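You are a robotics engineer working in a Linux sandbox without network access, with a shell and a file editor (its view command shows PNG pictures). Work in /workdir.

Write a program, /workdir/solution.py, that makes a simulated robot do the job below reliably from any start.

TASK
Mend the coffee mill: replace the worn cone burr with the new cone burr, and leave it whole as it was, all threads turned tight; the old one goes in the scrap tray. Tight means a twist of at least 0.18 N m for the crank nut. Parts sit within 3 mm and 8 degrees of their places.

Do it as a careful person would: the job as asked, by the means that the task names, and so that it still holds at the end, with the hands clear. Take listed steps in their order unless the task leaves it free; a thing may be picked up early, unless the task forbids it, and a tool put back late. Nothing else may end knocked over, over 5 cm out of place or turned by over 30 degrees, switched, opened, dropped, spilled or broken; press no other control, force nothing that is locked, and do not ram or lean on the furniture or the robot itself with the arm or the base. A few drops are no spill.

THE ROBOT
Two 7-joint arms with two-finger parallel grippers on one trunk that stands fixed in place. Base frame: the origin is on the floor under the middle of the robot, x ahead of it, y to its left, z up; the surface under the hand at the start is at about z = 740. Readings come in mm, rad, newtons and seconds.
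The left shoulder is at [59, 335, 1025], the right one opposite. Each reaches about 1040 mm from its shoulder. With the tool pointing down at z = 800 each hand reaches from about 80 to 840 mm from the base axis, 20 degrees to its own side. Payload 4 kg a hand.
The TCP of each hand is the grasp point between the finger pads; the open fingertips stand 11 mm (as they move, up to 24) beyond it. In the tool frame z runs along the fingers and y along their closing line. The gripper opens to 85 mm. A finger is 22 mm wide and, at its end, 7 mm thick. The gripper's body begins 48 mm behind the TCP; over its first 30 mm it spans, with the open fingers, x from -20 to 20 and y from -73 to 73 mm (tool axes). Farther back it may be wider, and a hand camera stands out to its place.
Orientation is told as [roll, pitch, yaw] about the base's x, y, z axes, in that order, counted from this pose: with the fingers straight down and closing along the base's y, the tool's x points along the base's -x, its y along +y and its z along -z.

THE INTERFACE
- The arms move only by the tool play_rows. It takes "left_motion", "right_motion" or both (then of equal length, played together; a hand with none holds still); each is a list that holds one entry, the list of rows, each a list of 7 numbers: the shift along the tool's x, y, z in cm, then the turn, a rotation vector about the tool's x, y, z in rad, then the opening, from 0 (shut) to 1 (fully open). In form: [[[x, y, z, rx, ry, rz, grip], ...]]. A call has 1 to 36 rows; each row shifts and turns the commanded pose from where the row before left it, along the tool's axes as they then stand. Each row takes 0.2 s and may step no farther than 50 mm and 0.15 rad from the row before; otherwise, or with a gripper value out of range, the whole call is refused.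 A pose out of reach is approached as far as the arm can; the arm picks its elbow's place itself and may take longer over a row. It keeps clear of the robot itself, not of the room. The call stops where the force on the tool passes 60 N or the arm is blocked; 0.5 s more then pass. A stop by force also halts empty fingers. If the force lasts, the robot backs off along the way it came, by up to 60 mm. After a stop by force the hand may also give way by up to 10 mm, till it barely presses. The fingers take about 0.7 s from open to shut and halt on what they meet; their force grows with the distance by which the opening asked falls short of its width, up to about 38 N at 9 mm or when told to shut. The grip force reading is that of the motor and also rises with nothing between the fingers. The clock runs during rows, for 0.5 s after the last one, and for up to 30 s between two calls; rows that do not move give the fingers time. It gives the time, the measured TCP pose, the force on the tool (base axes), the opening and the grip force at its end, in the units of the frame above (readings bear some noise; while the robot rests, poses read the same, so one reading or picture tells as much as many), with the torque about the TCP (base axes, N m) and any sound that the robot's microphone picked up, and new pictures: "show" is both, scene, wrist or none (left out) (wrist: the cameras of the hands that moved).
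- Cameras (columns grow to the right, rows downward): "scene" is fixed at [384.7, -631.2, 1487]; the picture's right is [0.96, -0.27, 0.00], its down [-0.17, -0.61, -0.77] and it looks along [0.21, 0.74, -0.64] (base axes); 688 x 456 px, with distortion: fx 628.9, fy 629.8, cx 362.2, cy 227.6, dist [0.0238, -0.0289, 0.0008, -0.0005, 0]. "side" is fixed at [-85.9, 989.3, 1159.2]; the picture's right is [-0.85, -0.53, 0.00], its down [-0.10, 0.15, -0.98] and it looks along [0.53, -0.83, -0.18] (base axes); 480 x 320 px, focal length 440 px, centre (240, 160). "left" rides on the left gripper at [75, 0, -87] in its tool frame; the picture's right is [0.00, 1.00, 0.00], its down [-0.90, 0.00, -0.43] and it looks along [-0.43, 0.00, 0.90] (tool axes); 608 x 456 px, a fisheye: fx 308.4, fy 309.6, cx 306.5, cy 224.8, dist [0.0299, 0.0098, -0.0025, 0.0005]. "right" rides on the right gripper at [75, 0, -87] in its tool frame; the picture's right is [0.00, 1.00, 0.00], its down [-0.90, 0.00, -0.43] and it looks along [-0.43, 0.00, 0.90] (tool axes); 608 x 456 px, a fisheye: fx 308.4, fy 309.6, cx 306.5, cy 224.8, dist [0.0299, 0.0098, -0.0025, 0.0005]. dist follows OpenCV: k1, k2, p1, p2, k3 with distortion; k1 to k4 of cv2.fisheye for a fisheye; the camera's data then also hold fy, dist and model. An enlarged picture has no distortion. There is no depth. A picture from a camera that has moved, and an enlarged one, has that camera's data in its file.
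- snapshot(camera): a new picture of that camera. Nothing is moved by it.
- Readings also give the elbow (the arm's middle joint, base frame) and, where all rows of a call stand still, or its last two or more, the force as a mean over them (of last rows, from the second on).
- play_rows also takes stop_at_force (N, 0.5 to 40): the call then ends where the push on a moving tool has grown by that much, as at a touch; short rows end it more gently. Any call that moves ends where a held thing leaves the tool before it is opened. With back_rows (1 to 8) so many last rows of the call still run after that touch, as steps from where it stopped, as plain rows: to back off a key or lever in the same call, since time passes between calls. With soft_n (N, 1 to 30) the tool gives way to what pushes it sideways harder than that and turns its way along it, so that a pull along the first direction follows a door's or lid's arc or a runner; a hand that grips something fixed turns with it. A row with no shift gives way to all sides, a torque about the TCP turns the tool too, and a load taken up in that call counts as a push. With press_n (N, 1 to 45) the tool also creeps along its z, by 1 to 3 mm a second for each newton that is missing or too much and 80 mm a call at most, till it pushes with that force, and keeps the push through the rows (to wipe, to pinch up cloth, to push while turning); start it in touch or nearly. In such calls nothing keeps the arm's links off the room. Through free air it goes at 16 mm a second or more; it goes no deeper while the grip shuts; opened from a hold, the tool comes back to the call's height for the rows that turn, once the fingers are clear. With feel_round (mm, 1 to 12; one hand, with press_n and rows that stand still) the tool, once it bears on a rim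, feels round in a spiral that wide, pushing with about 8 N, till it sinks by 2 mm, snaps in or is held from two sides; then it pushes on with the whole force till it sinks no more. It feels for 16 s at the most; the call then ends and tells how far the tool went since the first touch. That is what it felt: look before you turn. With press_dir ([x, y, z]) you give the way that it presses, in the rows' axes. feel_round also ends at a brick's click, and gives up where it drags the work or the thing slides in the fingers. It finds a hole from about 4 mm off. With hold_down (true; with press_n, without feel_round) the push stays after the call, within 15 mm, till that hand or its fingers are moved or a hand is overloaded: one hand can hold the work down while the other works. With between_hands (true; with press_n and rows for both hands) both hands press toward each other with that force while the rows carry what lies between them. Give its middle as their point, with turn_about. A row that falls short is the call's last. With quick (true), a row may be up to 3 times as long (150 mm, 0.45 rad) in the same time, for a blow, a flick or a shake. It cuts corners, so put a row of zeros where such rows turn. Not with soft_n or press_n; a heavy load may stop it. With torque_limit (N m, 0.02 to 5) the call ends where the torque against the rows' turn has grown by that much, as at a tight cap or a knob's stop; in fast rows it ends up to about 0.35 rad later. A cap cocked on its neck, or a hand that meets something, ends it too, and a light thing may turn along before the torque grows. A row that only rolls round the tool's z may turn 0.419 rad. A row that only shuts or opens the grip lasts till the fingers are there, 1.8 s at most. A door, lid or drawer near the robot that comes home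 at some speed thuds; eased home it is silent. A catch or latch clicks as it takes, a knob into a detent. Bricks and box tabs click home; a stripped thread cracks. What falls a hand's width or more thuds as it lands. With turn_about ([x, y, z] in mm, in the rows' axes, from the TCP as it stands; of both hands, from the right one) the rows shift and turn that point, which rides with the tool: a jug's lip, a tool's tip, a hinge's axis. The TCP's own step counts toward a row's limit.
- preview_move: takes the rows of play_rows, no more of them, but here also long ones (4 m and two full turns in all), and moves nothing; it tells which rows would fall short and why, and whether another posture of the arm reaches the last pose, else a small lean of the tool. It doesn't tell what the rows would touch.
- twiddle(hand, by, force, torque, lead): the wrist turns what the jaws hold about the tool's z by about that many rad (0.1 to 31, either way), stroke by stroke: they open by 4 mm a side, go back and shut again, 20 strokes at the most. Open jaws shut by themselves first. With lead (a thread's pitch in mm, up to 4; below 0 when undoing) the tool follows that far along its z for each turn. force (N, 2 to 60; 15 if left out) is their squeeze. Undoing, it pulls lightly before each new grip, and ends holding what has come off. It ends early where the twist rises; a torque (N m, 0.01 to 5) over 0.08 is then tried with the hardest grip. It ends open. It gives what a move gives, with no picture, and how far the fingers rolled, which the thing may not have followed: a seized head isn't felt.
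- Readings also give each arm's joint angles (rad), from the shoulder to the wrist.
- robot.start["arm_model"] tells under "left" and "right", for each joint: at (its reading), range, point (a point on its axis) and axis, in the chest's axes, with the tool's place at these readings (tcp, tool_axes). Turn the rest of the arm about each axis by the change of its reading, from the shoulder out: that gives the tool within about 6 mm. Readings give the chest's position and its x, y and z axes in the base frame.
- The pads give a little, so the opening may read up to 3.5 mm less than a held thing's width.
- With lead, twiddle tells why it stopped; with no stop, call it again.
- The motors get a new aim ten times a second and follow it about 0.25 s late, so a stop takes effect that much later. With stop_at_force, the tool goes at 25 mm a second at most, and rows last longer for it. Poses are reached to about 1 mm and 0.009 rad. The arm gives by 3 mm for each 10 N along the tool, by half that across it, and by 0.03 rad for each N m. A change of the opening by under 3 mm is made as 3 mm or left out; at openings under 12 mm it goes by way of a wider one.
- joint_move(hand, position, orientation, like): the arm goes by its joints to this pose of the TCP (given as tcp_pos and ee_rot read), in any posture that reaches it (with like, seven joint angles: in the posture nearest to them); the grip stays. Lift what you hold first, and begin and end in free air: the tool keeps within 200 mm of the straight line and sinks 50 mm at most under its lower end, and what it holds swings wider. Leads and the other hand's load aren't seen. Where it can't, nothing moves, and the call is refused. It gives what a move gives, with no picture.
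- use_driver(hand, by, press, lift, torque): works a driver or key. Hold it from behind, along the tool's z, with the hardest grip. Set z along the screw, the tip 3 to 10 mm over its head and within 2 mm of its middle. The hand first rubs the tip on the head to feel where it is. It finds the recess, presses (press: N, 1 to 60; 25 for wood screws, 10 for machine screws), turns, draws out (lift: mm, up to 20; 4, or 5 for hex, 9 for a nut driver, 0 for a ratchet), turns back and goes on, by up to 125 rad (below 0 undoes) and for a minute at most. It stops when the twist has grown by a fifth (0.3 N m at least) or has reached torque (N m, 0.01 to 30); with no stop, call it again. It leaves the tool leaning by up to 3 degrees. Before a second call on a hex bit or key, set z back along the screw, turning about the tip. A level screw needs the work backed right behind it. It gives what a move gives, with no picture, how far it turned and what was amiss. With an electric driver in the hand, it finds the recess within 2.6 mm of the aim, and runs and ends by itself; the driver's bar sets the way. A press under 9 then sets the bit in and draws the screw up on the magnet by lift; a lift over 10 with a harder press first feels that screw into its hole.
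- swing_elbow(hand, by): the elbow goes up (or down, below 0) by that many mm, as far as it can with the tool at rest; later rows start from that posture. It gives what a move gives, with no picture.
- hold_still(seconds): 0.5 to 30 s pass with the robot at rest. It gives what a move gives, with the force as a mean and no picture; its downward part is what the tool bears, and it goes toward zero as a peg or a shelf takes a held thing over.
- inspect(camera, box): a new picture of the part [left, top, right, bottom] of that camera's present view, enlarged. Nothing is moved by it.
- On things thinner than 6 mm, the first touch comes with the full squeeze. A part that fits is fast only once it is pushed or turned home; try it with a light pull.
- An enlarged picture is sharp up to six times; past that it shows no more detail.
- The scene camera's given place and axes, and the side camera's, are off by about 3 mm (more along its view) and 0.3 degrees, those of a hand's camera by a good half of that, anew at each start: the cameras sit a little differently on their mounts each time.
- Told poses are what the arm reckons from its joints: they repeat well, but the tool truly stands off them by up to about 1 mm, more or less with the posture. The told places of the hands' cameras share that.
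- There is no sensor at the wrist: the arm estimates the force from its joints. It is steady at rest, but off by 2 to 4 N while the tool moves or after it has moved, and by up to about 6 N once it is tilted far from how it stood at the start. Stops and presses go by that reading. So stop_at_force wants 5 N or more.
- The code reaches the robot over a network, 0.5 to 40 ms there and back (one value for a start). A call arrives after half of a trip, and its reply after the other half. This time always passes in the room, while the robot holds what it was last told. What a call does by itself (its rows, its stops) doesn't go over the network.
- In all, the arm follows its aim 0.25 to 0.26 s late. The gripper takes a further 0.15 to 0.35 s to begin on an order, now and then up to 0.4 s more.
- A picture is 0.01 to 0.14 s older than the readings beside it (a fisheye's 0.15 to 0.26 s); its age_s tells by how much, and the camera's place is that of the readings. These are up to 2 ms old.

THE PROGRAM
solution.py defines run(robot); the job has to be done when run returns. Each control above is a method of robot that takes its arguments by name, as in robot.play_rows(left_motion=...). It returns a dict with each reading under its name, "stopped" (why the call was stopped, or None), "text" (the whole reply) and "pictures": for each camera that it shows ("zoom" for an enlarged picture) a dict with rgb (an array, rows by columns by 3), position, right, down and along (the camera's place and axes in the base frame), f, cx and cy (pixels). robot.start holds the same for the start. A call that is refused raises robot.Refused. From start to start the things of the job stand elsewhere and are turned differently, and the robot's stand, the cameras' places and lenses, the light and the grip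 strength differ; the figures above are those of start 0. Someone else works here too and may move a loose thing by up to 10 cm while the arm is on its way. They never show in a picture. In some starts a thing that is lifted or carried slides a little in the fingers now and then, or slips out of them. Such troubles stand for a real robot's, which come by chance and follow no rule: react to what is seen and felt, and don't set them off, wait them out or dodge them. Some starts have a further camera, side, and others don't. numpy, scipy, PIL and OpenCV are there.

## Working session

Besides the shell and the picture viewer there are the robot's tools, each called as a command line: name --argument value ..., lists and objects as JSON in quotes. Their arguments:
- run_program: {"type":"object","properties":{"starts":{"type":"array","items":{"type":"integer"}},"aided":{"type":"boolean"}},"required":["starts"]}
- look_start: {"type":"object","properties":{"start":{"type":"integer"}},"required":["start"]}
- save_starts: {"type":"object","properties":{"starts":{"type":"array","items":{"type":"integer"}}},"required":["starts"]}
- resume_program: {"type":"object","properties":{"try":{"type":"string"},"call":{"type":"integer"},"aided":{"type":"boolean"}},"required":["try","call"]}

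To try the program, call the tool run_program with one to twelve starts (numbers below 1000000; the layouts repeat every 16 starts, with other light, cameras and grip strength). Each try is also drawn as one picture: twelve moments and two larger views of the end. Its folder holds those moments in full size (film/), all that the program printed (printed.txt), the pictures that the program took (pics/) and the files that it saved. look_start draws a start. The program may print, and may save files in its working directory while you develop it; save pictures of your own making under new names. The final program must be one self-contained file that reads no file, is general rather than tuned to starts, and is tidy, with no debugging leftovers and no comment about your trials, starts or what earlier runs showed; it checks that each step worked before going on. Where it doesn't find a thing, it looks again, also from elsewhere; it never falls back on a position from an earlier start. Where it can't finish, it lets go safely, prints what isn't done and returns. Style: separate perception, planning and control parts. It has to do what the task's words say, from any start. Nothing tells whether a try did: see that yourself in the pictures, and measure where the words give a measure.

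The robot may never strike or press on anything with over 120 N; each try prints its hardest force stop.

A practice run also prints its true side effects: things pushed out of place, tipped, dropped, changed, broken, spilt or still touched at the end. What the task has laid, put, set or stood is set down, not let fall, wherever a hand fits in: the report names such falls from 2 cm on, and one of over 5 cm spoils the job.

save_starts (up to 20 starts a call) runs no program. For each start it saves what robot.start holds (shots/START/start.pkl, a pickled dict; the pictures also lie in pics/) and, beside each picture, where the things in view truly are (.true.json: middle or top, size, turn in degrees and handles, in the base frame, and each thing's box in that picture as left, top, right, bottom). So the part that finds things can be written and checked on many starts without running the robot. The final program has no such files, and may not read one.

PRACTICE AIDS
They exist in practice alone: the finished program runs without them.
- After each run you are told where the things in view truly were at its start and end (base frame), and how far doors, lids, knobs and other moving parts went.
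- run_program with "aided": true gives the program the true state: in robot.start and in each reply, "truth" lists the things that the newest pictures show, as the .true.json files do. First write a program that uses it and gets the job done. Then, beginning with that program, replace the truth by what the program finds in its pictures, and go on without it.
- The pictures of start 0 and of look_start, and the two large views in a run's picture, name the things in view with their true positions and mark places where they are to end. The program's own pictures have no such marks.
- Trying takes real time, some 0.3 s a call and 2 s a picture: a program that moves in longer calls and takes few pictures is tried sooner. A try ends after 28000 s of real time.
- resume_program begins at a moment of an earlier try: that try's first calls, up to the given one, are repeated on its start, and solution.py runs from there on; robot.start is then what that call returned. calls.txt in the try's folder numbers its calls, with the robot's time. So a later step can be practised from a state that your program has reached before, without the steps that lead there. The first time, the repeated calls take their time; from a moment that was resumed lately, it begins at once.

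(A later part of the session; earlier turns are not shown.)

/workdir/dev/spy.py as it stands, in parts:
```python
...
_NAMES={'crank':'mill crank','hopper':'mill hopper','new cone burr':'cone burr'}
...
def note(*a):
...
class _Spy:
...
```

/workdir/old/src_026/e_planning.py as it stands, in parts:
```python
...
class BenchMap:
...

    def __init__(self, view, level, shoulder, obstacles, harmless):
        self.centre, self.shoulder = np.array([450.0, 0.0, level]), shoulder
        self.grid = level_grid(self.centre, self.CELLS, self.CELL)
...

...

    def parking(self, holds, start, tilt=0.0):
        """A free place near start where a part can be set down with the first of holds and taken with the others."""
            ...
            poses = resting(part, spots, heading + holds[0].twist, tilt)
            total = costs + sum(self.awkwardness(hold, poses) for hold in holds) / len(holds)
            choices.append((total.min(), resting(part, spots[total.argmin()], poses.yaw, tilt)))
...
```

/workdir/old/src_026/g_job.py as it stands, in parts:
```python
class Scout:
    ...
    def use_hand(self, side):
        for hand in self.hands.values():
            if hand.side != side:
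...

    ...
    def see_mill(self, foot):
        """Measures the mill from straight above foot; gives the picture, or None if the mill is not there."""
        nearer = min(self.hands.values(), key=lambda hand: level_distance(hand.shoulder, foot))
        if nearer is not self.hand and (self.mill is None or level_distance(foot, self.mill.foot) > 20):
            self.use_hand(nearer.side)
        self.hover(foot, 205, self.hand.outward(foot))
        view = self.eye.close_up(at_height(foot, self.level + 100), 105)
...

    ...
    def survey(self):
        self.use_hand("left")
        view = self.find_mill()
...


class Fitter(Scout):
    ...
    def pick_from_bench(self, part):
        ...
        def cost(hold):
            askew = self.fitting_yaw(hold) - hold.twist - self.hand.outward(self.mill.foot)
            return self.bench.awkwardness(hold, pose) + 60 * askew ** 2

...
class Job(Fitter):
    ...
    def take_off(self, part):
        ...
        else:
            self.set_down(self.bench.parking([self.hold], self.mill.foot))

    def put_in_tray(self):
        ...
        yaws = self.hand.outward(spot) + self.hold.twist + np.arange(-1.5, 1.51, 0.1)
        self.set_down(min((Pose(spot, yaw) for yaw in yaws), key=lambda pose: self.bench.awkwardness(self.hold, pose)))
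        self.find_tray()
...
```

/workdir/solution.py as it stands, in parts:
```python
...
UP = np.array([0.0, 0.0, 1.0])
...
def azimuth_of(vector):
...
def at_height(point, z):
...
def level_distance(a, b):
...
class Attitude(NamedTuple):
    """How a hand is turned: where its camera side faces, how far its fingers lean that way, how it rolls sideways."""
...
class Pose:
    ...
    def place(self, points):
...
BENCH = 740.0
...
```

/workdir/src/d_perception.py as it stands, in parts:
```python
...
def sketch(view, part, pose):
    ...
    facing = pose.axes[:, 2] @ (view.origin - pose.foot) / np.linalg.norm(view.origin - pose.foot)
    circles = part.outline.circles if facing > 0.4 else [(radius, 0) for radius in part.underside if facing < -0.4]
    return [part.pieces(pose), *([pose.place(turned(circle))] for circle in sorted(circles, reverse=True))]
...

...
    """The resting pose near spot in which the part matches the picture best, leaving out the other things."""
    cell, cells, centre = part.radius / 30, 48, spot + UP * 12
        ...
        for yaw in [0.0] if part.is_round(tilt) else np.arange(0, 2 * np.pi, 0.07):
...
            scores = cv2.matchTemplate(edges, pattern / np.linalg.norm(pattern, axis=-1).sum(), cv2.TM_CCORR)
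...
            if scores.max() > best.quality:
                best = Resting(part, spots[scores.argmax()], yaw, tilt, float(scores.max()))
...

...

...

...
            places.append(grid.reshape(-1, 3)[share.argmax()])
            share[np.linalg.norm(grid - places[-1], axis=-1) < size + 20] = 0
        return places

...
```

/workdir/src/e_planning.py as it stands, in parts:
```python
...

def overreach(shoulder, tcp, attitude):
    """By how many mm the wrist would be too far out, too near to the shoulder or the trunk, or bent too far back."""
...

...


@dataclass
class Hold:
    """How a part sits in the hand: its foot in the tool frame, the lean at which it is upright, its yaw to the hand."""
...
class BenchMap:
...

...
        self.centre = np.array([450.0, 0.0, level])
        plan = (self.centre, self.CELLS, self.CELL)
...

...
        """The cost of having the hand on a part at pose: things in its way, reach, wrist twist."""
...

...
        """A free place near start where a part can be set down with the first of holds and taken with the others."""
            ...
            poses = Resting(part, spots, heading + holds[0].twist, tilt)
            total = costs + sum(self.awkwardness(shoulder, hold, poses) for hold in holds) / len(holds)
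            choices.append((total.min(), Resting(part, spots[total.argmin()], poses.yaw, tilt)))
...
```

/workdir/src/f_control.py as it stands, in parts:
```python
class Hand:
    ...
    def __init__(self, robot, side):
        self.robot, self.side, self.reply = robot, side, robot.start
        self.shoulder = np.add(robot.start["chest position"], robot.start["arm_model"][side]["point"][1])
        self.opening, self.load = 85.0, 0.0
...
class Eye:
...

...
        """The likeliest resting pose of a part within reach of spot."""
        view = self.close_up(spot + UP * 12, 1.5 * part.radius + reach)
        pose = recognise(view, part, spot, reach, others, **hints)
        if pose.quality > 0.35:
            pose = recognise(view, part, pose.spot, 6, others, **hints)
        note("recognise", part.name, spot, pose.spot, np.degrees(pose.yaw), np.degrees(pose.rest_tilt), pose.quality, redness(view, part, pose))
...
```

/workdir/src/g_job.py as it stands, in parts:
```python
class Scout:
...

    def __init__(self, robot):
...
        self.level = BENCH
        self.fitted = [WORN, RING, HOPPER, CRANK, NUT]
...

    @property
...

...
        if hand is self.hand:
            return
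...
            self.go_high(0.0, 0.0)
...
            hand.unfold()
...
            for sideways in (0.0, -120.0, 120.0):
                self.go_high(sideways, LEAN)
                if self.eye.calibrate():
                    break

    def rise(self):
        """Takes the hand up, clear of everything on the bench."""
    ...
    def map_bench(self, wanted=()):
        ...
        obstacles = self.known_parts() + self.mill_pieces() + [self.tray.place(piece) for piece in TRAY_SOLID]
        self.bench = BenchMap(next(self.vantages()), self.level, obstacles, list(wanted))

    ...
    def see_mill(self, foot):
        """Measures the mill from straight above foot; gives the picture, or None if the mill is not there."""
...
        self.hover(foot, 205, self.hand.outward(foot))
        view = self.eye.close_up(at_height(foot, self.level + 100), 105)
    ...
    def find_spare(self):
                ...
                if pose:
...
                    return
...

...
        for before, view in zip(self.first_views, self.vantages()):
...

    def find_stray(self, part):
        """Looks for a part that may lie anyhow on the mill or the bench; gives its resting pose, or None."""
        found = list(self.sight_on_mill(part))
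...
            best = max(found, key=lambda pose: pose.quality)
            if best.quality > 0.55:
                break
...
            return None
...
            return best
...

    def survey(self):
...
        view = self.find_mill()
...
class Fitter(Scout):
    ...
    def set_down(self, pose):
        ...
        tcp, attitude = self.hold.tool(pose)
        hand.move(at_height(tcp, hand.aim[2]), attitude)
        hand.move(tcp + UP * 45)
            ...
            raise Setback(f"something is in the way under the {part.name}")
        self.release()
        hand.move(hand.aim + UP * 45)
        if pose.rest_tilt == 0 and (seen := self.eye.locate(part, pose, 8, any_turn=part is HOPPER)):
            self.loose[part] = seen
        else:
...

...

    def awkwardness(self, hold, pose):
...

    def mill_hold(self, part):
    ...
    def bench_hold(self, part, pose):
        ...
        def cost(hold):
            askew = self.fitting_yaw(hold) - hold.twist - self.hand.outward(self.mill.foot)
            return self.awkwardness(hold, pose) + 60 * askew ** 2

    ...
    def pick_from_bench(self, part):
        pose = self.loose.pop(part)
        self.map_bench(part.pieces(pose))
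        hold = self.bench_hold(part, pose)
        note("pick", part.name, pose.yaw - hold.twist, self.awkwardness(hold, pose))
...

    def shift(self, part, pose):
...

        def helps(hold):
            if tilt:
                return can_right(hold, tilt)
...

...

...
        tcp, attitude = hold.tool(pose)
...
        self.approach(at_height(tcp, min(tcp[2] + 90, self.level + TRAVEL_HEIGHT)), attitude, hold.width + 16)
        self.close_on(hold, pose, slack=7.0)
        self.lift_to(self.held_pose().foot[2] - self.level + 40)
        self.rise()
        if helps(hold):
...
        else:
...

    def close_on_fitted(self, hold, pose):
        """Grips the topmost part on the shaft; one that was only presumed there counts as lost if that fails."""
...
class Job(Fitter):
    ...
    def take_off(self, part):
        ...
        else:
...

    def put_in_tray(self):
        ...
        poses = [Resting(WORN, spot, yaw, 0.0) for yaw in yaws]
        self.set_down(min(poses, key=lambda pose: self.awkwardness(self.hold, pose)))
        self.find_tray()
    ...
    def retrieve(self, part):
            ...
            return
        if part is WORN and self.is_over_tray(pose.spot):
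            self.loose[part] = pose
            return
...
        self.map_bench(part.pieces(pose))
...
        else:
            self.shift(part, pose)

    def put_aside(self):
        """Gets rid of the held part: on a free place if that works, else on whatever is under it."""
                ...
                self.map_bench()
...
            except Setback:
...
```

```bash
cd /workdir && python3 - <<'E'
p='src/d_perception.py'; s=open(p).read()
a=s.index("def new_things(")
s=s[:a]+'''class Changes:
    """What a picture shows on the bench that an earlier one from the same place does not."""

    def __init__(self, before, view, level, vacated, known):
        self.view, self.plan = view, (np.array([470.0, 0.0, level]), 160, 2.0)
        changed = np.linalg.norm(tints(view, *self.plan) - tints(before, *self.plan), axis=-1) > 0.06
        changed |= draw(view, [vacated], *self.plan) > 0
        changed &= ~bare_bench(view, *self.plan) & (cv2.dilate(draw(view, [known], *self.plan), np.ones((5, 5))) == 0)
        self.mask = cv2.morphologyEx(np.float32(changed), cv2.MORPH_OPEN, np.ones((3, 3)))

    def spots(self, size):
        """The places of changes of about this size, the plainest first."""
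        share, grid, places = cv2.GaussianBlur(self.mask, (0, 0), min(size / 4, 7.0)), level_grid(*self.plan), []
        while share.max() > 0.18 and len(places) < 8:
            places.append(grid.reshape(-1, 3)[share.argmax()])
            share[np.linalg.norm(grid - places[-1], axis=-1) < size + 20] = 0
        return places

    def cover(self, pieces):
        """The share of these pieces' silhouette that lies on changes."""
        inside = draw(self.view, [pieces], *self.plan) > 0
        return self.mask[inside].sum() / max(inside.sum(), 1)
'''
s=s.replace('''def recognise(view, part, spot, reach, others):
    """The resting pose near spot in which the part matches the picture best, leaving out the other things."""''','''def recognise(view, part, spot, reach, others, likely_axis=(0.0, 0.0, 0.0)):
    """The resting pose near spot in which the part matches the picture best, leaving out the other things."""''')
s=s.replace('''            drawing = draw(view, sketch(view, part, Resting(part, spot, yaw, tilt)), centre, cells, cell)
            pattern = edge_directions(np.float32(drawing))
            scores = cv2.matchTemplate(edges, pattern / np.linalg.norm(pattern, axis=-1).sum(), cv2.TM_CCORR)
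''','''            pose = Resting(part, spot, yaw, tilt)
            pattern = edge_directions(np.float32(draw(view, sketch(view, part, pose), centre, cells, cell)))
            scores = cv2.matchTemplate(edges, pattern / np.linalg.norm(pattern, axis=-1).sum(), cv2.TM_CCORR)
            scores += 0.04 * pose.axes[:, 2] @ likely_axis
''')
s=s.replace("if facing > 0.6 else","if facing > 0.4 else").replace("if facing < -0.6]","if facing < -0.4]")
open(p,'w').write(s)

p='src/f_control.py'; s=open(p).read()
s=s.replace("def recognise(self, part, spot, reach, others):","def recognise(self, part, spot, reach, others, **hints):")
s=s.replace("recognise(view, part, spot, reach, others)","recognise(view, part, spot, reach, others, **hints)").replace("recognise(view, part, pose.spot, 6, others)","recognise(view, part, pose.spot, 6, others, **hints)")
open(p,'w').write(s)

p='src/e_planning.py'; s=open(p).read()
s=s.replace('''@dataclass
class Hold:''','''def look_down(shoulder, camera, point):
    """The TCP and the attitude, within reach if possible, that put the hand's camera at point."""
    outward = azimuth_of(point - shoulder)
    attitudes = [Attitude(outward + askew, lean) for askew in np.arange(-1.5, 1.51, 0.25) for lean in (0.0, 0.33, LEAN)]
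    best = min(attitudes, key=lambda attitude: overreach(shoulder, point - attitude.axes @ camera, attitude)
               + abs(attitude.heading - outward) + abs(attitude.lean - 0.33))
    return point - best.axes @ camera, best


@dataclass
class Hold:''')
s=s.replace("""    def __init__(self, view, level, shoulder, obstacles, harmless):
        self.centre, self.shoulder = np.array([450.0, 0.0, level]), shoulder""","""    def __init__(self, view, level, obstacles, harmless):
        self.centre = np.array([450.0, 0.0, level])""")
s=s.replace("def awkwardness(self, hold, pose):","def awkwardness(self, shoulder, hold, pose):").replace("self.shoulder","shoulder")
s=s.replace("def parking(self, holds, start, tilt=0.0):","def parking(self, shoulder, holds, start, tilt=0.0):").replace("self.awkwardness(hold, poses)","self.awkwardness(shoulder, hold, poses)")
open(p,'w').write(s)

p='src/g_job.py'; s=open(p).read()
a=s.index("    def __init__(self, robot):"); b=s.index("    def rise(self):")
s=s[:a]+'''    def __init__(self, robot):
        self.hands = [Hand(robot, side) for side in ("left", "right")]
        self.eyes = {}
        self.hand = self.mill_hand = self.mill = self.tray = self.spare = self.bench = None
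        self.level = BENCH
        self.fitted = [WORN, RING, HOPPER, CRANK, NUT]
        self.loose, self.laid_axes, self.turns, self.first_views = {}, {}, {}, []

    @property
    def eye(self):
        return self.eyes[self.hand]

    def use_hand(self, hand):
        """Makes this the working hand and takes the other one out of its way."""
        if hand is self.hand:
            return
        idle = next(other for other in self.hands if other is not hand)
        if idle is self.hand:
            self.go_high(0.0, 0.0)
        idle.move(np.array([330.0, 500.0 * np.sign(idle.shoulder[1]), 1120.0]))
        self.hand = hand
        if hand not in self.eyes:
            hand.unfold()
            self.eyes[hand] = Eye(hand)
            for sideways in (0.0, -120.0, 120.0):
                self.go_high(sideways, LEAN)
                if self.eye.calibrate():
                    break

'''+s[b:]
s=s.replace('''        nearer = min(self.hands.values(), key=lambda hand: level_distance(hand.shoulder, foot))
        if nearer is not self.hand and (self.mill is None or level_distance(foot, self.mill.foot) > 20):
            self.use_hand(nearer.side)
''','''        if self.mill is None or level_distance(foot, self.mill.foot) > 20:
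            self.mill_hand = min(self.hands, key=lambda hand: level_distance(hand.shoulder, foot))
        self.use_hand(self.mill_hand)
''')
s=s.replace("self.hands.values()","self.hands").replace('self.use_hand("left")','self.use_hand(self.hands[0])')
s=s.replace("self.level, self.hand.shoulder, obstacles, list(wanted))","self.level, obstacles, list(wanted))")
s=s.replace("self.last_seen[NEW] = pose.foot","self.spare = pose")
a=s.index("    def find_stray("); b=s.index("    def survey(")
s=s[:a]+'''    def sight_on_bench(self, part):
        """The likeliest poses of a part wherever the bench has changed, seen from one place after another."""
        others = self.known_parts()
        for before, view in zip(self.first_views, self.vantages()):
            changes = Changes(before, view, self.level, NEW.pieces(self.spare), others + self.mill_pieces())
            poses = [self.eye.recognise(part, spot + UP * TRAY_FLOOR * self.is_over_tray(spot), part.radius + 12, others)
                     for spot in changes.spots(part.radius)]
            note("cover", part.name, [changes.cover(part.pieces(pose)) for pose in poses])
            yield [pose for pose in poses if changes.cover(part.pieces(pose)) > 0.25]

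    def find_stray(self, part):
        """Looks for a part that may lie anyhow on the mill or the bench; gives its resting pose, or None."""
        found = list(self.sight_on_mill(part))
        for poses in self.sight_on_bench(part):
            found += poses
            best = max(found, key=lambda pose: pose.quality)
            if best.quality > 0.55:
                break
        if best.quality < 0.45:
            return None
        if best.spot[2] > self.level + TRAY_FLOOR + 1:
            return best
        self.approach(*look_down(self.hand.shoulder, self.eye.lens.origin, at_height(best.spot, self.level + 335)), 85.0)
        again = self.eye.recognise(part, best.spot, 14, self.known_parts(), likely_axis=self.laid_axes.pop(part, 0 * UP))
        return again if again.quality > 0.45 else best

'''+s[b:]
s=s.replace("self.last_seen[part] = pose.spot\n        hand.move(at_height(tcp, hand.aim[2]), attitude)","hand.move(at_height(tcp, hand.aim[2]), attitude)")
s=s.replace("""        self.release()
        hand.move(hand.aim + UP * 45)
        if pose.rest_tilt == 0 and (seen := self.eye.locate(part, pose, 8, any_turn=part is HOPPER)):
            self.loose[part] = seen
""","""        self.release()
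        hand.move(hand.aim + UP * 45)
        if pose.rest_tilt == 0 and (seen := self.eye.locate(part, pose, 8, any_turn=part is HOPPER)):
            self.loose[part] = seen
        else:
            self.laid_axes[part] = pose.axes[:, 2]

    def park(self, start, tilt=0.0, next_holds=()):
        self.set_down(self.bench.parking(self.hand.shoulder, [self.hold, *next_holds], start, tilt))

    def awkwardness(self, hold, pose):
        return self.bench.awkwardness(self.hand.shoulder, hold, pose)
""")
s=s.replace("        self.last_seen[part] = pose.place(part.middle)\n","")
a=s.index("    def shift("); b=s.index("    def close_on_fitted(")
s=s[:a]+'''    def shift(self, part, pose):
        """Sets a stray part on a free place: nearer to upright if a hand can do that from here, else handier."""
        tilt, crank_twist = pose.rest_tilt, self.mill_hold(CRANK).twist

        def helps(hold):
            if tilt:
                return can_right(hold, tilt)
            return hold.lean == part.lean and (part is not CRANK or np.cos(hold.twist - crank_twist) > 0)

        def cost(hand, hold, meant):
            return self.bench.awkwardness(hand.shoulder, hold, meant) + AWKWARD * ((hand is not self.hand) + (not helps(hold)))

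        ways = [(hand, *way) for hand in self.hands for way in ways_to_take(part, pose, hand.outward(pose.spot))]
        hand, hold, pose = self.cheapest(part, ways, lambda way: cost(*way))
        tcp, attitude = hold.tool(pose)
        note("shift", part.name, hand.side, tcp, list(attitude), helps(hold), self.bench.awkwardness(hand.shoulder, hold, pose))
        self.use_hand(hand)
        self.approach(at_height(tcp, min(tcp[2] + 90, self.level + TRAVEL_HEIGHT)), attitude, hold.width + 16)
        self.close_on(hold, pose, slack=7.0)
        self.lift_to(self.held_pose().foot[2] - self.level + 40)
        self.rise()
        if helps(hold):
            self.park(self.mill.foot, righted(tilt))
        else:
            helpful = [other for _, other, _ in ways if helps(other)]
            self.park(pose.spot, tilt, [max(helpful, key=lambda other: np.cos(other.twist - hold.twist))])
        self.use_hand(self.mill_hand)

'''+s[b:]
s=s.replace("self.set_down(self.bench.parking([self.hold], self.mill.foot))","self.park(self.mill.foot)")
s=s.replace("return self.set_down(self.bench.parking([hold], self.mill.foot, tilt))","return self.park(self.mill.foot, tilt)")
s=s.replace("self.bench.awkwardness(hold, pose)","self.awkwardness(hold, pose)").replace("self.bench.awkwardness(self.hold, pose)","self.awkwardness(self.hold, pose)")
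a=s.index("        self.map_bench(part.pieces(pose))\n        if part is WORN and"); b=s.index("    def put_aside(")
s=s[:a]+'''        if part is WORN and self.is_over_tray(pose.spot):
            self.loose[part] = pose
            return
        standing = pose.rest_tilt == 0 and pose.spot[2] < self.level + 10 and self.eye.locate(part, pose, 8, any_turn=True)
        self.map_bench(part.pieces(pose))
        if standing and self.awkwardness(self.bench_hold(part, standing), standing) < AWKWARD:
            self.loose[part] = standing
        else:
            self.shift(part, pose)

'''+s[b:]
open(p,'w').write(s)
E
cat > dev/xlib.py <<'E'

def dev_job(robot):
    job=Job(robot); h=job.hand=job.mill_hand=job.hands[robot.start['left_tcp_pos'][1]>450]; h.opening=85; job.eyes[h]=Eye(h)
    job.go_high(0,LEAN); job.eye.calibrate(); job.level=739.2
    job.first_views=list(job.vantages()); job.go_high(0,0); job.eye.overview(); T=_ST['T']
    job.mill=Pose(at_height(T['coffee mill']['centre'],job.level),np.radians(T['coffee mill']['yaw']))
    job.fitted=[]; job.find_tray(); first=[]
    for p in (NUT,CRANK,HOPPER,RING,WORN,NEW):
        t=T[_NAMES.get(p.name,p.name)]
        job.loose[p]=Resting(p,at_height(t['centre'],t['foot_top_z'][0]-0.8),np.radians(t['yaw']),0.0); first+=p.pieces(job.loose[p])
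    job.spare=job.loose[NEW]; init=Changes.__init__
    Changes.__init__=lambda s,b,v,l,vac,k: init(s,b,v,l,first,k)
    return job
def dev_retrieve(job,part,n=7):
    for k in range(n):
        if part in job.loose or part in job.missing or part in job.fitted: break
        try: note('STEP',part.name,'retrieve'); job.retrieve(part)
        except Setback as s:
            note('setback',part.name,str(s)); job.attempts[part]+=1; job.recover()
    job.use_hand(job.mill_hand); job.attempts[part]=0; job.go_high(0,0); job.eye.overview(); note('RESULT',part.name,part in job.loose,k)
    return part in job.loose
E
cat > dev/x4.py <<'E'

def run(robot):
    job=dev_job(_Spy(robot))
    for part in (RING,NUT):
        pose=job.loose.pop(part); job.map_bench(part.pieces(pose))
        job.shift(part,Resting(part,pose.spot,0.0,np.pi))
        dev_retrieve(job,part)
    note('end')
E
cat src/[a-g]_*.py dev/spy.py dev/xlib.py dev/x4.py > solution.py; python3 -m py_compile solution.py
cat > dev/lg.sh <<'E'
#!/bin/sh
# usage: lg.sh run [pattern] [width] [lines]
grep -E "${2:-setback|INJ|RESULT|recognise|shift|short|blocked|text|seated}" /workdir/runs/$1/log.txt | awk '!/recognise/ || $(NF-7)>0.45' | sed -E 's/([0-9]{2})\.[0-9]+/\1/g; s/ burr//g; s/ [0-9]+s / /; s/ hand out of reach, approached as far as the arm can//; s/recognise ([a-z ]+) \[[^]]*\]/rec \1/' | cut -c1-${3:-125} | head -${4:-45}; tail -4 /workdir/runs/$1/printed.txt
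E
```

```text
(no output)
```

resume_program --try "runs/026_start0" --call 159 --aided true

```text
start 0: the program ran to its end; ended at 1009 s after 229 calls; force stops 0; side effects: none; picture: runs/030_start0/film.png
truly, at the start (base frame, mm): coffee mill middle [678.0, 29.0, 822.0], turned -72.0 degrees; cone burr middle [634.0, -106.0, 760.0], turned 164.0 degrees; ring burr middle [678.0, 29.0, 820.0], turned -72.0 degrees; mill hopper middle [678.0, 29.0, 855.0], turned -72.0 degrees; mill crank middle [691.0, -11.0, 903.0], turned -72.0 degrees; crank nut middle [678.0, 29.0, 903.0], turned -72.0 degrees; worn cone burr middle [678.0, 29.0, 826.0], turned -72.0 degrees; scrap tray top [516.0, 54.0, 744.0], turned -90.0 degrees; valve needle middle [611.0, 231.0, 798.0], turned -90.0 degrees; tower shelf middle [421.0, 324.0, 760.0], turned -90.0 degrees; upper post middle [611.0, 278.0, 811.0], turned -90.0 degrees; piston seal middle [531.0, -221.0, 744.0], turned -90.0 degrees; dome nut middle [341.0, 284.0, 749.0], turned -90.0 degrees; tower shelf middle [511.0, 324.0, 760.0], turned -90.0 degrees; upper post middle [611.0, 324.0, 811.0], turned -90.0 degrees; shelf rest middle [466.0, 324.0, 747.0], turned -90.0 degrees
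truly, at the end (base frame, mm): coffee mill middle [678.0, 29.0, 822.0], turned -72.0 degrees; cone burr middle [634.0, -106.0, 760.0], turned 164.0 degrees; ring burr middle [326.0, -280.0, 754.0], turned 93.0 degrees; mill hopper middle [386.0, -28.0, 769.0], turned -114.0 degrees; mill crank middle [457.0, -89.0, 759.0], turned -137.0 degrees; crank nut middle [375.0, 80.0, 749.0], turned -44.0 degrees; worn cone burr middle [516.0, 56.0, 764.0], turned -77.0 degrees; scrap tray top [516.0, 54.0, 744.0], turned -90.0 degrees; scrap tray middle [516.0, 54.0, 750.0], turned -90.0 degrees; valve needle middle [611.0, 231.0, 798.0], turned -90.0 degrees; piston seal middle [531.0, -221.0, 744.0], turned -90.0 degrees; upper post middle [611.0, 278.0, 811.0], turned -90.0 degrees; spacer ring middle [621.0, -221.0, 744.0], turned -90.0 degrees; piston middle [716.0, -221.0, 804.0], turned -90.0 degrees; upper post middle [611.0, 324.0, 811.0], turned -90.0 degrees; spare group head middle [606.0, -486.0, 819.0], turned -90.0 degrees
```

```bash
cd /workdir && dev/lg.sh 030_start0; python3 dev/pv.py 030_start0 $(grep -E "recognise ring.* t(180|90)>" runs/030_start0/log.txt | awk '$(NF-7)>0.5' | cut -d' ' -f1 | head -4)
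```

```text
16 shift ring left [552 -134 773] [-0.77 0.66 0.00] False 0.01  <T 555 -137 z740 y-92 t0>
36 rec ring [396 -196 739] 0.00 180 0.81 1.11  <T 397 -197 z740 y175 t0>
37 rec ring [396 -196 739] 0.00 180 0.82 1.11  <T 397 -197 z740 y175 t0>
40 rec ring [397 -196 739] 0.00 180 0.87 1.11  <T 397 -197 z740 y175 t0>
42 shift ring left [398 -186 770] [-1.71 1.00 -0.00] True 76  <T 397 -197 z740 y175 t0>
62 rec ring [357 89 739] 236 90 0.72 1.15  <T 359 89 z734 y-124 t90>
65 rec ring [359 89 739] 236 90 0.78 1.13  <T 359 89 z734 y-124 t90>
67 shift ring left [353 93 778] [-0.58 0.00 -0.00] False 768  <T 359 89 z734 y-124 t90>
87 rec ring [529 -134 739] 44 90 0.60 1.13  <T 530 -136 z735 y-137 t90>
90 rec ring [529 -135 739] 224 90 0.75 1.13  <T 530 -136 z735 y-137 t90>
92 shift ring left [517 -123 778] [-0.79 1.00 0.00] True 0.01  <T 530 -136 z735 y-137 t90>
113 rec ring [360 95 739] 0.00 180 0.76 1.08  <T 361 93 z740 y-136 t180>
114 rec ring [360 94 739] 0.00 180 0.76 1.08  <T 361 93 z740 y-136 t180>
117 rec ring [362 93 739] 0.00 180 0.80 1.07  <T 361 93 z740 y-136 t180>
119 shift ring left [363 92 773] [-0.57 -0.60 0.00] True 1.26  <T 361 93 z740 y-136 t180>
139 rec ring [552 -134 739] 212 90 0.69 1.13  <T 552 -136 z733 y-148 t90>
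142 rec ring [552 -135 739] 32 90 0.75 1.12  <T 552 -136 z733 y-148 t90>
144 shift ring right [556 -141 778] [2.13 0.00 0.00] False 1076  <T 552 -136 z733 y-148 t90>
172 rec ring [432 -222 739] 340 90 0.68 1.13  <T 432 -224 z737 y159 t90>
175 rec ring [432 -224 739] 340 90 0.77 1.12  <T 432 -224 z737 y159 t90>
177 shift ring right [426 -240 778] [1.24 1.00 -0.00] True 116  <T 432 -224 z737 y159 t90>
197 RESULT ring True 6  <T 326 -280 z740 y93 t0>
199 shift crank nut left [569 -53 771] [-0.57 0.33 0.00] False 0.77  <T 567 -52 z740 y-77 t0>
219 rec crank nut [374 81 739] 0.00 0.00 0.72 1.47  <T 375 80 z740 y-44 t0>
224 rec crank nut [375 80 739] 0.00 0.00 0.74 1.51  <T 375 80 z740 y-44 t0>
229 RESULT crank nut True 1  <T 375 80 z740 y-44 t0>
```

```bash
cd /workdir; wc -l src/*.py; cat dev/build.sh; cat dev/lg.sh; cat dev/pv.py; ls runs | tail -8
```

```text
   55 src/a_geometry.py
  176 src/b_edges.py
  124 src/c_parts.py
  131 src/d_perception.py
  154 src/e_planning.py
  176 src/f_control.py
  648 src/g_job.py
 1464 total
cd /workdir; cat src/[a-g]_*.py dev/spy.py > solution.py; python3 -m py_compile solution.py
#!/bin/sh
# usage: lg.sh run [pattern] [width] [lines]
grep -E "${2:-setback|INJ|RESULT|recognise|shift|short|blocked|text|seated}" /workdir/runs/$1/log.txt | awk '!/recognise/ || $(NF-7)>0.45' | sed -E 's/([0-9]{2})\.[0-9]+/\1/g; s/ burr//g; s/ [0-9]+s / /; s/ hand out of reach, approached as far as the arm can//; s/recognise ([a-z ]+) \[[^]]*\]/rec \1/' | cut -c1-${3:-125} | head -${4:-45}; tail -4 /workdir/runs/$1/printed.txt
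import sys,glob,pickle,numpy as np
from PIL import Image
sys.path.insert(0,'/workdir/dev'); from mont import mont
def files(run):
    cams=sorted(glob.glob(f'/workdir/runs/{run}/cam*.pkl')); pics=sorted(glob.glob(f'/workdir/runs/{run}/pics/*.png'),key=lambda f:int(f.split('/')[-1].split('_')[0]))[-len(cams):]
    return {int(c.split('cam')[-1][:-4]):(c,p) for c,p in zip(cams,pics)}
def pic(run,n):
    c,p=files(run)[n]; return dict(pickle.load(open(c,'rb')),rgb=np.array(Image.open(p).convert('RGB')))
if __name__=='__main__':
    fs=[]
    for a in sys.argv[1:]:
        if '_' in a: run=a; continue
        fs.append(files(run)[int(a)][1])
    mont(fs,'/workdir/dev/m1.png',min(len(fs),4),400)
025_start0
025_start17
026_start0
026_start17
027_start0
028_start0
029_start0
030_start0
```

```bash
cd /workdir; cat src/a_*.py src/b_*.py src/c_*.py
```

```text
import collections
import copy
import functools
import itertools
from dataclasses import dataclass, replace
from typing import NamedTuple

import cv2
import numpy as np
from scipy.optimize import least_squares
from scipy.spatial.transform import Rotation

UP = np.array([0.0, 0.0, 1.0])


def wrap(angle, period=2 * np.pi):
    return (angle + period / 2) % period - period / 2


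def direction(azimuth):
    return np.array([np.cos(azimuth), np.sin(azimuth), 0.0])


def azimuth_of(vector):
    return float(np.arctan2(vector[1], vector[0]))


def at_height(point, z):
    return np.array([point[0], point[1], z], float)


def level_distance(a, b):
    return float(np.hypot(a[0] - b[0], a[1] - b[1]))


def turn(vector):
    return Rotation.from_rotvec(vector).as_matrix()


class Attitude(NamedTuple):
    """How a hand is turned: where its camera side faces, how far its fingers lean that way, how it rolls sideways."""
    heading: float
    lean: float
    roll: float = 0.0

    @classmethod
    def of(cls, axes, near_heading):
        heading = near_heading + wrap(azimuth_of(axes[:, 1]) + np.pi / 2 - near_heading)
        return cls(heading, float(np.arctan2(axes[2, 0], -axes[2, 2])), float(-np.arcsin(axes[2, 1])))

    @property
    def axes(self):
        return (turn(UP * self.heading) @ turn([self.roll, 0.0, 0.0]) @ turn([0.0, -self.lean, 0.0])
                @ np.diag([1.0, -1.0, -1.0]))


class Pose:
    """Where a part stands: the middle of its foot, its turn about the vertical, its tilt (a rotation vector)."""

    def __init__(self, foot, yaw=0.0, tilt=(0.0, 0.0, 0.0), quality=0.0):
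        self.foot, self.yaw, self.tilt = np.array(foot, float), yaw, np.array(tilt, float)
        self.quality = quality

    @property
    def axes(self):
        return turn(self.tilt) @ turn(UP * self.yaw)

    def place(self, points):
        return self.foot + np.asarray(points, float) @ self.axes.T


class Outline:
    """The edges of a part: circles (radius, height) and straight lines (two ends).

    A silhouette is matched to the outermost edge near it, any other outline to the strongest."""

    def __init__(self, circles=(), lines=(), silhouette=False):
        self.circles, self.silhouette = circles, silhouette
        points, tangents = [], []
        angles = np.linspace(0, 2 * np.pi, 120, endpoint=False)
        outward = np.stack([np.cos(angles), np.sin(angles), 0 * angles], -1)
        for radius, height in circles:
            points.append(outward * radius + UP * height)
            tangents.append(np.cross(UP, outward))
        for first, last in lines:
            along = np.subtract(last, first)
            points.append(np.linspace(first, last, 40))
            tangents.append(np.tile(along / np.linalg.norm(along), (40, 1)))
        self.points, self.tangents = np.concatenate(points), np.concatenate(tangents)

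    def placed(self, pose):
        axes = pose.axes
        return pose.foot + self.points @ axes.T, self.tangents @ axes.T


class View:
    """A picture with its camera model."""

    def __init__(self, picture):
        self.rgb = picture["rgb"].astype(np.float32)
        self.smooth = cv2.GaussianBlur(self.rgb, (0, 0), 1.0)
        self.axes = np.array([picture["right"], picture["down"], picture["along"]], float)
        self.origin = np.array(picture["position"], float)
        self.focal = np.array([picture["f"], picture.get("fy", picture["f"])])
        self.middle = np.array([picture["cx"], picture["cy"]])
        self.fisheye = picture["dist"] if picture.get("model") == "fisheye" else None

    def in_frame(self, origin, axes):
        view = copy.copy(self)
        view.origin, view.axes = axes.T @ (self.origin - origin), self.axes @ axes
        return view

    def project(self, points):
        local = (np.asarray(points, float) - self.origin) @ self.axes.T
        if self.fisheye is None:
            return local[..., :2] / local[..., 2:] * self.focal + self.middle
        radius = np.maximum(np.hypot(local[..., 0], local[..., 1]), 1e-9)
        angle = np.arctan2(radius, local[..., 2])
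        bent = angle * np.polyval([*self.fisheye[::-1], 1.0], angle ** 2)
        return local[..., :2] * (bent / radius)[..., None] * self.focal + self.middle

    def cast(self, points, level):
        """The places on a level plane that these points hide."""
        return self.origin + (points - self.origin) * (self.origin[2] - level) / (self.origin[2] - points[..., 2:])

    def pixel_size(self, point):
        return np.linalg.norm(point - self.origin) / self.focal[0]

    def sample(self, points, image=None, border=cv2.BORDER_REPLICATE):
        """The colours at a two-dimensional array of points."""
        pixels = self.project(points).astype(np.float32)
        image = self.smooth if image is None else image
        return cv2.remap(image, pixels[..., 0], pixels[..., 1], cv2.INTER_LINEAR, borderMode=border)

    def plan(self, centre, cells, cell):
        """A level plane through centre, 2 * cells + 1 cells wide; columns run along x, rows along y."""
        blur = 0.4 * cell / self.pixel_size(centre)
        image = cv2.GaussianBlur(self.rgb, (0, 0), blur) if blur > 0.5 else self.rgb
        return self.sample(level_grid(centre, cells, cell), image)


def level_grid(centre, cells, cell):
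    steps = np.arange(-cells, cells + 1) * cell
    return np.stack(np.broadcast_arrays(centre[0] + steps[None, :], centre[1] + steps[:, None], centre[2]), -1)


def edge_directions(image, faint=3.0):
    """Each pixel's edge direction as a doubled-angle vector, about 1 long on a clear edge."""
    image = cv2.GaussianBlur(image, (0, 0), 0.8)
    gx, gy = (np.atleast_3d(cv2.Sobel(image, cv2.CV_32F, *order)) / 8 for order in ((1, 0), (0, 1)))
    xx, yy, xy = (gx * gx).sum(-1), (gy * gy).sum(-1), (gx * gy).sum(-1)
    return np.stack([xx - yy, 2 * xy], -1) / (xx + yy + faint ** 2)[..., None]


def search_level(view, outline, centre, reach, cell, yaws=(0.0,), count=1):
    """The best poses of an upright part whose foot is level with centre and within reach of it."""
    span = int(round(reach / cell))
    half = int(np.linalg.norm(outline.points[:, :2], axis=1).max() / cell) + 3
    layers = {height: edge_directions(view.plan(centre + UP * height, half + span, cell))
              for height in np.unique(outline.points[:, 2])}
    scores = np.zeros((len(yaws), 2 * span + 1, 2 * span + 1))
    for score, yaw in zip(scores, yaws):
        points, tangents = outline.placed(Pose((0, 0, 0), yaw))
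        columns, rows = np.round(points[:, :2].T / cell).astype(int) + half
        doubled = 2 * np.arctan2(tangents[:, 1], tangents[:, 0])
        wanted = -np.stack([np.cos(doubled), np.sin(doubled)], -1) / len(points)
        for height, edges in layers.items():
            pattern, mine = np.zeros((2 * half + 1, 2 * half + 1, 2), np.float32), outline.points[:, 2] == height
            np.add.at(pattern, (rows[mine], columns[mine]), wanted[mine])
            score += cv2.matchTemplate(edges, cv2.GaussianBlur(pattern, (0, 0), 0.55), cv2.TM_CCORR)
    grid, found = level_grid(centre, span, cell), []
    for _ in range(count):
        layer, row, column = np.unravel_index(scores.argmax(), scores.shape)
        found.append(Pose(grid[row, column], float(yaws[layer]), quality=float(scores.max())))
        scores[:, np.linalg.norm(grid - grid[row, column], axis=-1) < 8 * cell] = -1
    return found


def search_poses(view, outline, poses, slack):
    """The one of poses at which the outline lies best on the picture's edges, give or take slack mm."""
    points, tangents = (np.array(item) for item in zip(*(outline.placed(pose) for pose in poses)))
    pixels = max(slack / view.pixel_size(points.mean((0, 1))), 1.0)
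    edges = edge_directions(cv2.GaussianBlur(view.rgb, (0, 0), 0.6 * pixels), 3.0 / pixels)
    run = view.project(points + 0.1 * tangents) - view.project(points)
    doubled = 2 * np.arctan2(run[..., 1], run[..., 0])
    seen = view.sample(points, edges, cv2.BORDER_CONSTANT)
    scores = -(seen[..., 0] * np.cos(doubled) + seen[..., 1] * np.sin(doubled)).mean(1)
    best = poses[int(scores.argmax())]
    return Pose(best.foot, best.yaw, best.tilt, float(scores.max()))


def fit_outline(view, outline, pose, free="xy", windows=(0.9, 0.45, 0.3)):
    """Lays the outline onto the picture's edges. free names what may change: x, y, z, w (yaw), a and b (tilt).

    The quality is the share of the outline that lies on an edge."""
    chosen = ["xyzwab".index(letter) for letter in free]
    state = np.array([*pose.foot, pose.yaw, *pose.tilt[:2]])
    scale = max(1.0, view.pixel_size(pose.foot) / 0.2)

    def pose_of(values):
        state[chosen] = values
        return Pose(state[:3], state[3], (state[4], state[5], 0.0))

    def misses(values, rays):
        points, tangents = outline.placed(pose_of(values))
        across = np.cross(rays, tangents)
        return ((points - view.origin) * across).sum(-1) / np.linalg.norm(across, axis=-1) / scale

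    for window in windows:
        pose = pose_of(state[chosen])
        points, tangents = outline.placed(pose)
        normals = np.cross(tangents, view.origin - points)
        normals /= np.linalg.norm(normals, axis=-1, keepdims=True)
        steps = np.linspace(-window, window, 25) * scale
        profiles = view.sample(points[:, None] + normals[:, None] * steps[None, :, None])
        slopes = np.linalg.norm(np.gradient(profiles, steps, axis=1), axis=-1)
        peaks = slopes.argmax(1)
        if outline.silhouette:
            crests = (slopes > np.roll(slopes, 1, 1)) & (slopes >= np.roll(slopes, -1, 1))
            peaks = (np.arange(len(steps)) * (crests & (slopes > 0.3 * slopes.max(1, keepdims=True)))).argmax(1)
        clear = (peaks > 0) & (peaks < len(steps) - 1) & (slopes.max(1) * view.pixel_size(pose.foot) > 1.5)
        if clear.sum() < 12:
            return pose
        rays = points + normals * steps[peaks][:, None] - view.origin
        result = least_squares(lambda values: misses(values, rays)[clear], state[chosen],
                               loss="cauchy", f_scale=window / 4, x_scale=np.array([1, 1, 1, 0.03, 0.03, 0.03])[chosen])
        state[chosen] = result.x
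    pose = pose_of(state[chosen])
    pose.quality = float((np.abs(result.fun) < 0.15).sum() / len(points))
    return pose


def rectangle(half_x, half_y, height, corner=8.0):
    a, b = half_x - corner, half_y - corner
    return [((half_x, -b, height), (half_x, b, height)), ((a, half_y, height), (-a, half_y, height)),
            ((-half_x, b, height), (-half_x, -b, height)), ((-a, -half_y, height), (a, -half_y, height))]


def strip(first, last, half_width, height):
    return [((first, -half_width, height), (last, -half_width, height)),
            ((last, half_width, height), (first, half_width, height))]


def box(xs, ys, zs):
    return np.array(list(itertools.product(xs, ys, zs)), float)


def turned(*profile, at=0.0):
    """The points of a convex solid of revolution with this profile of (radius, height)."""
    ring = np.array([direction(angle) for angle in np.linspace(0, 2 * np.pi, 36, endpoint=False)])
    return np.concatenate([ring * radius + (at, 0.0, height) for radius, height in profile])


BENCH = 740.0
PLATE_TOP = 75.0
SHAFT_TOP = 164.0
TRAY_FLOOR = 4.0
LEAN = 0.66


class Grip(NamedTuple):
    """How to take a resting part: across width, with the fingertips depth under a point of the part."""
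    point: tuple
    depth: float
    width: float


@dataclass(frozen=True, eq=False)
class Part:
    """A part of the mill, in its own frame: the origin under its middle hole, z along the shaft."""
    name: str
    seat: float  # height of its foot over the bench when it is fitted
    solid: list  # convex pieces
    grips: dict  # by each tilt about its own x at which it can rest
    outline: Outline  # edges of its top
    underside: tuple = ()  # radii of the edges under its foot
    reddish: bool = False
    match: float = 0.5  # share of the outline that a picture has to show
    lean: float = LEAN  # of the hand that holds it
    bar: Outline = None  # edges that show its yaw
    period: float = 0.0  # of its yaw, if that matters

    def points(self):
        return np.concatenate(self.solid)

    @property
    def middle(self):
        return (self.points.min(0) + self.points.max(0)) / 2

    @property
    def radius(self):
        return np.ptp(self.points[:, 0]) / 2

    @property
    def face(self):
        return self.outline.points[:, 2].max()

    def pieces(self, pose):
        return [pose.place(piece) for piece in self.solid]

    def is_round(self, tilt):
        return self is not CRANK and tilt % np.pi == 0


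NUT = Part("crank nut", 154, [turned((13, 0), (13, 14.5), (8, 17.7), (2, 19))],
           {0.0: Grip((0, 0, 8), 4.5, 26), np.pi / 2: Grip((0, 0, 15), 10, 26), np.pi: Grip((0, 0, 5), 8, 26)},
           Outline([(12.7, 14.5)]), underside=(12.3, 5.3), reddish=True, match=0.15, lean=0.0)
CRANK = Part("crank", 144, [turned((11, 0), (11, 10)), box((0, 88), (-7, 7), (0, 7)),
                            turned((6, 8), (11, 15), (13, 23), (11.5, 31), (7, 38), at=82)],
             {0.0: Grip((82, 0, 23), 11, 26), 1.34: Grip((82, 0, 28), 9.5, 26), -1.34: Grip((82, 0, 28), 9.5, 26)},
             Outline([(5.42, 10), (10.32, 10), (11.08, 9.3)]),
             bar=Outline(lines=strip(16, 62, 7.0, 8), silhouette=True), period=2 * np.pi)
HOPPER = Part("hopper", 86, [turned((30, 0), (30, 10)), turned((30, 10), (45, 40)), turned((10, 38), (10, 58))],
              {0.0: Grip((0, 0, 50), 7.5, 20), 1.22: Grip((0, 0, 55), 6, 20), 2.67: Grip((0, 0, 3), 5, 60)},
              Outline([(5.84, 58), (9.17, 58), (9.93, 57.3), (44.7, 40)]), underside=(29.5,), reddish=True, match=0.4,
              bar=Outline(lines=strip(14, 41, 5.0, 38) + strip(-41, -14, 5.0, 38), silhouette=True), period=np.pi)
RING = Part("ring burr", 66, [turned((28, 0), (28, 28))],
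            {0.0: Grip((0, 0, 20), 8, 56), np.pi / 2: Grip((0, 0, 21), 8, 56), np.pi: Grip((0, 0, 8), 8, 56)},
            Outline([(20.15, 28), (27.08, 28), (28.08, 27.2)]), underside=(27.1, 19))
NEW = Part("new cone burr", 66, [turned((17, 0), (17, 2), (8, 26)), turned((8, 26), (8, 39), (7, 40))],
           {0.0: Grip((0, 0, 34), 6, 16), 1.81: Grip((0, 0, 35), 6, 19)},
           Outline([(4.39, 40), (7.09, 40)]), match=0.7)
WORN = replace(NEW, name="worn cone burr", reddish=True)


class Resting(Pose):
    """The pose of a part that rests with its middle over spot, tilted about its own x."""

    def __init__(self, part, spot, yaw, tilt, quality=0.0):
        super().__init__((0, 0, 0), yaw, direction(yaw) * tilt, quality)
        self.spot, self.rest_tilt = spot, tilt
        self.foot = spot - at_height(self.place(part.middle), self.place(part.points)[:, 2].min())


MILL_SOLID = [box((-68, 68), (-68, 68), (0, 10)), box((-62, 62), (-62, 62), (0, PLATE_TOP)),
              turned((4, 0), (4, SHAFT_TOP))]
TRAY_SOLID = ([box((-50, 50), (-42, 42), (0, TRAY_FLOOR))]
              + [box((-50, 50), (side * 39, side * 42), (0, 20)) for side in (1, -1)]
              + [box((side * 47, side * 50), (-42, 42), (0, 20)) for side in (1, -1)])
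SHAFT = Outline([(3.02, SHAFT_TOP), (3.98, SHAFT_TOP - 1)])
HOPPER_RIM = Outline([(45, 126)], silhouette=True)
MILL_WITH_HOPPER = Outline([(45, 126)], rectangle(62.1, 62.1, PLATE_TOP), silhouette=True)
MILL_BARE = Outline([(30, PLATE_TOP)], rectangle(62.1, 62.1, PLATE_TOP), silhouette=True)
TRAY = Outline(lines=rectangle(50, 42.5, 20))
OPEN_PADS = Outline(lines=[((x0, side * y0, z0), (x1, side * y1, z1)) for side in (1, -1)
                           for x0, y0, z0, x1, y1, z1 in [(-11, 43.05, -24, -11, 43.05, 5),
                                                          (-7, 42.6, 10.65, 5, 42.6, 10.65),
                                                          (11, 44.6, -24, 11, 44.6, 5),
                                                          (11, 49.8, -24, 11, 49.8, -2),
                                                          (11, 45.3, -26, 11, 49.0, -26)]])


class Setback(Exception):
    """A step did not work."""
```

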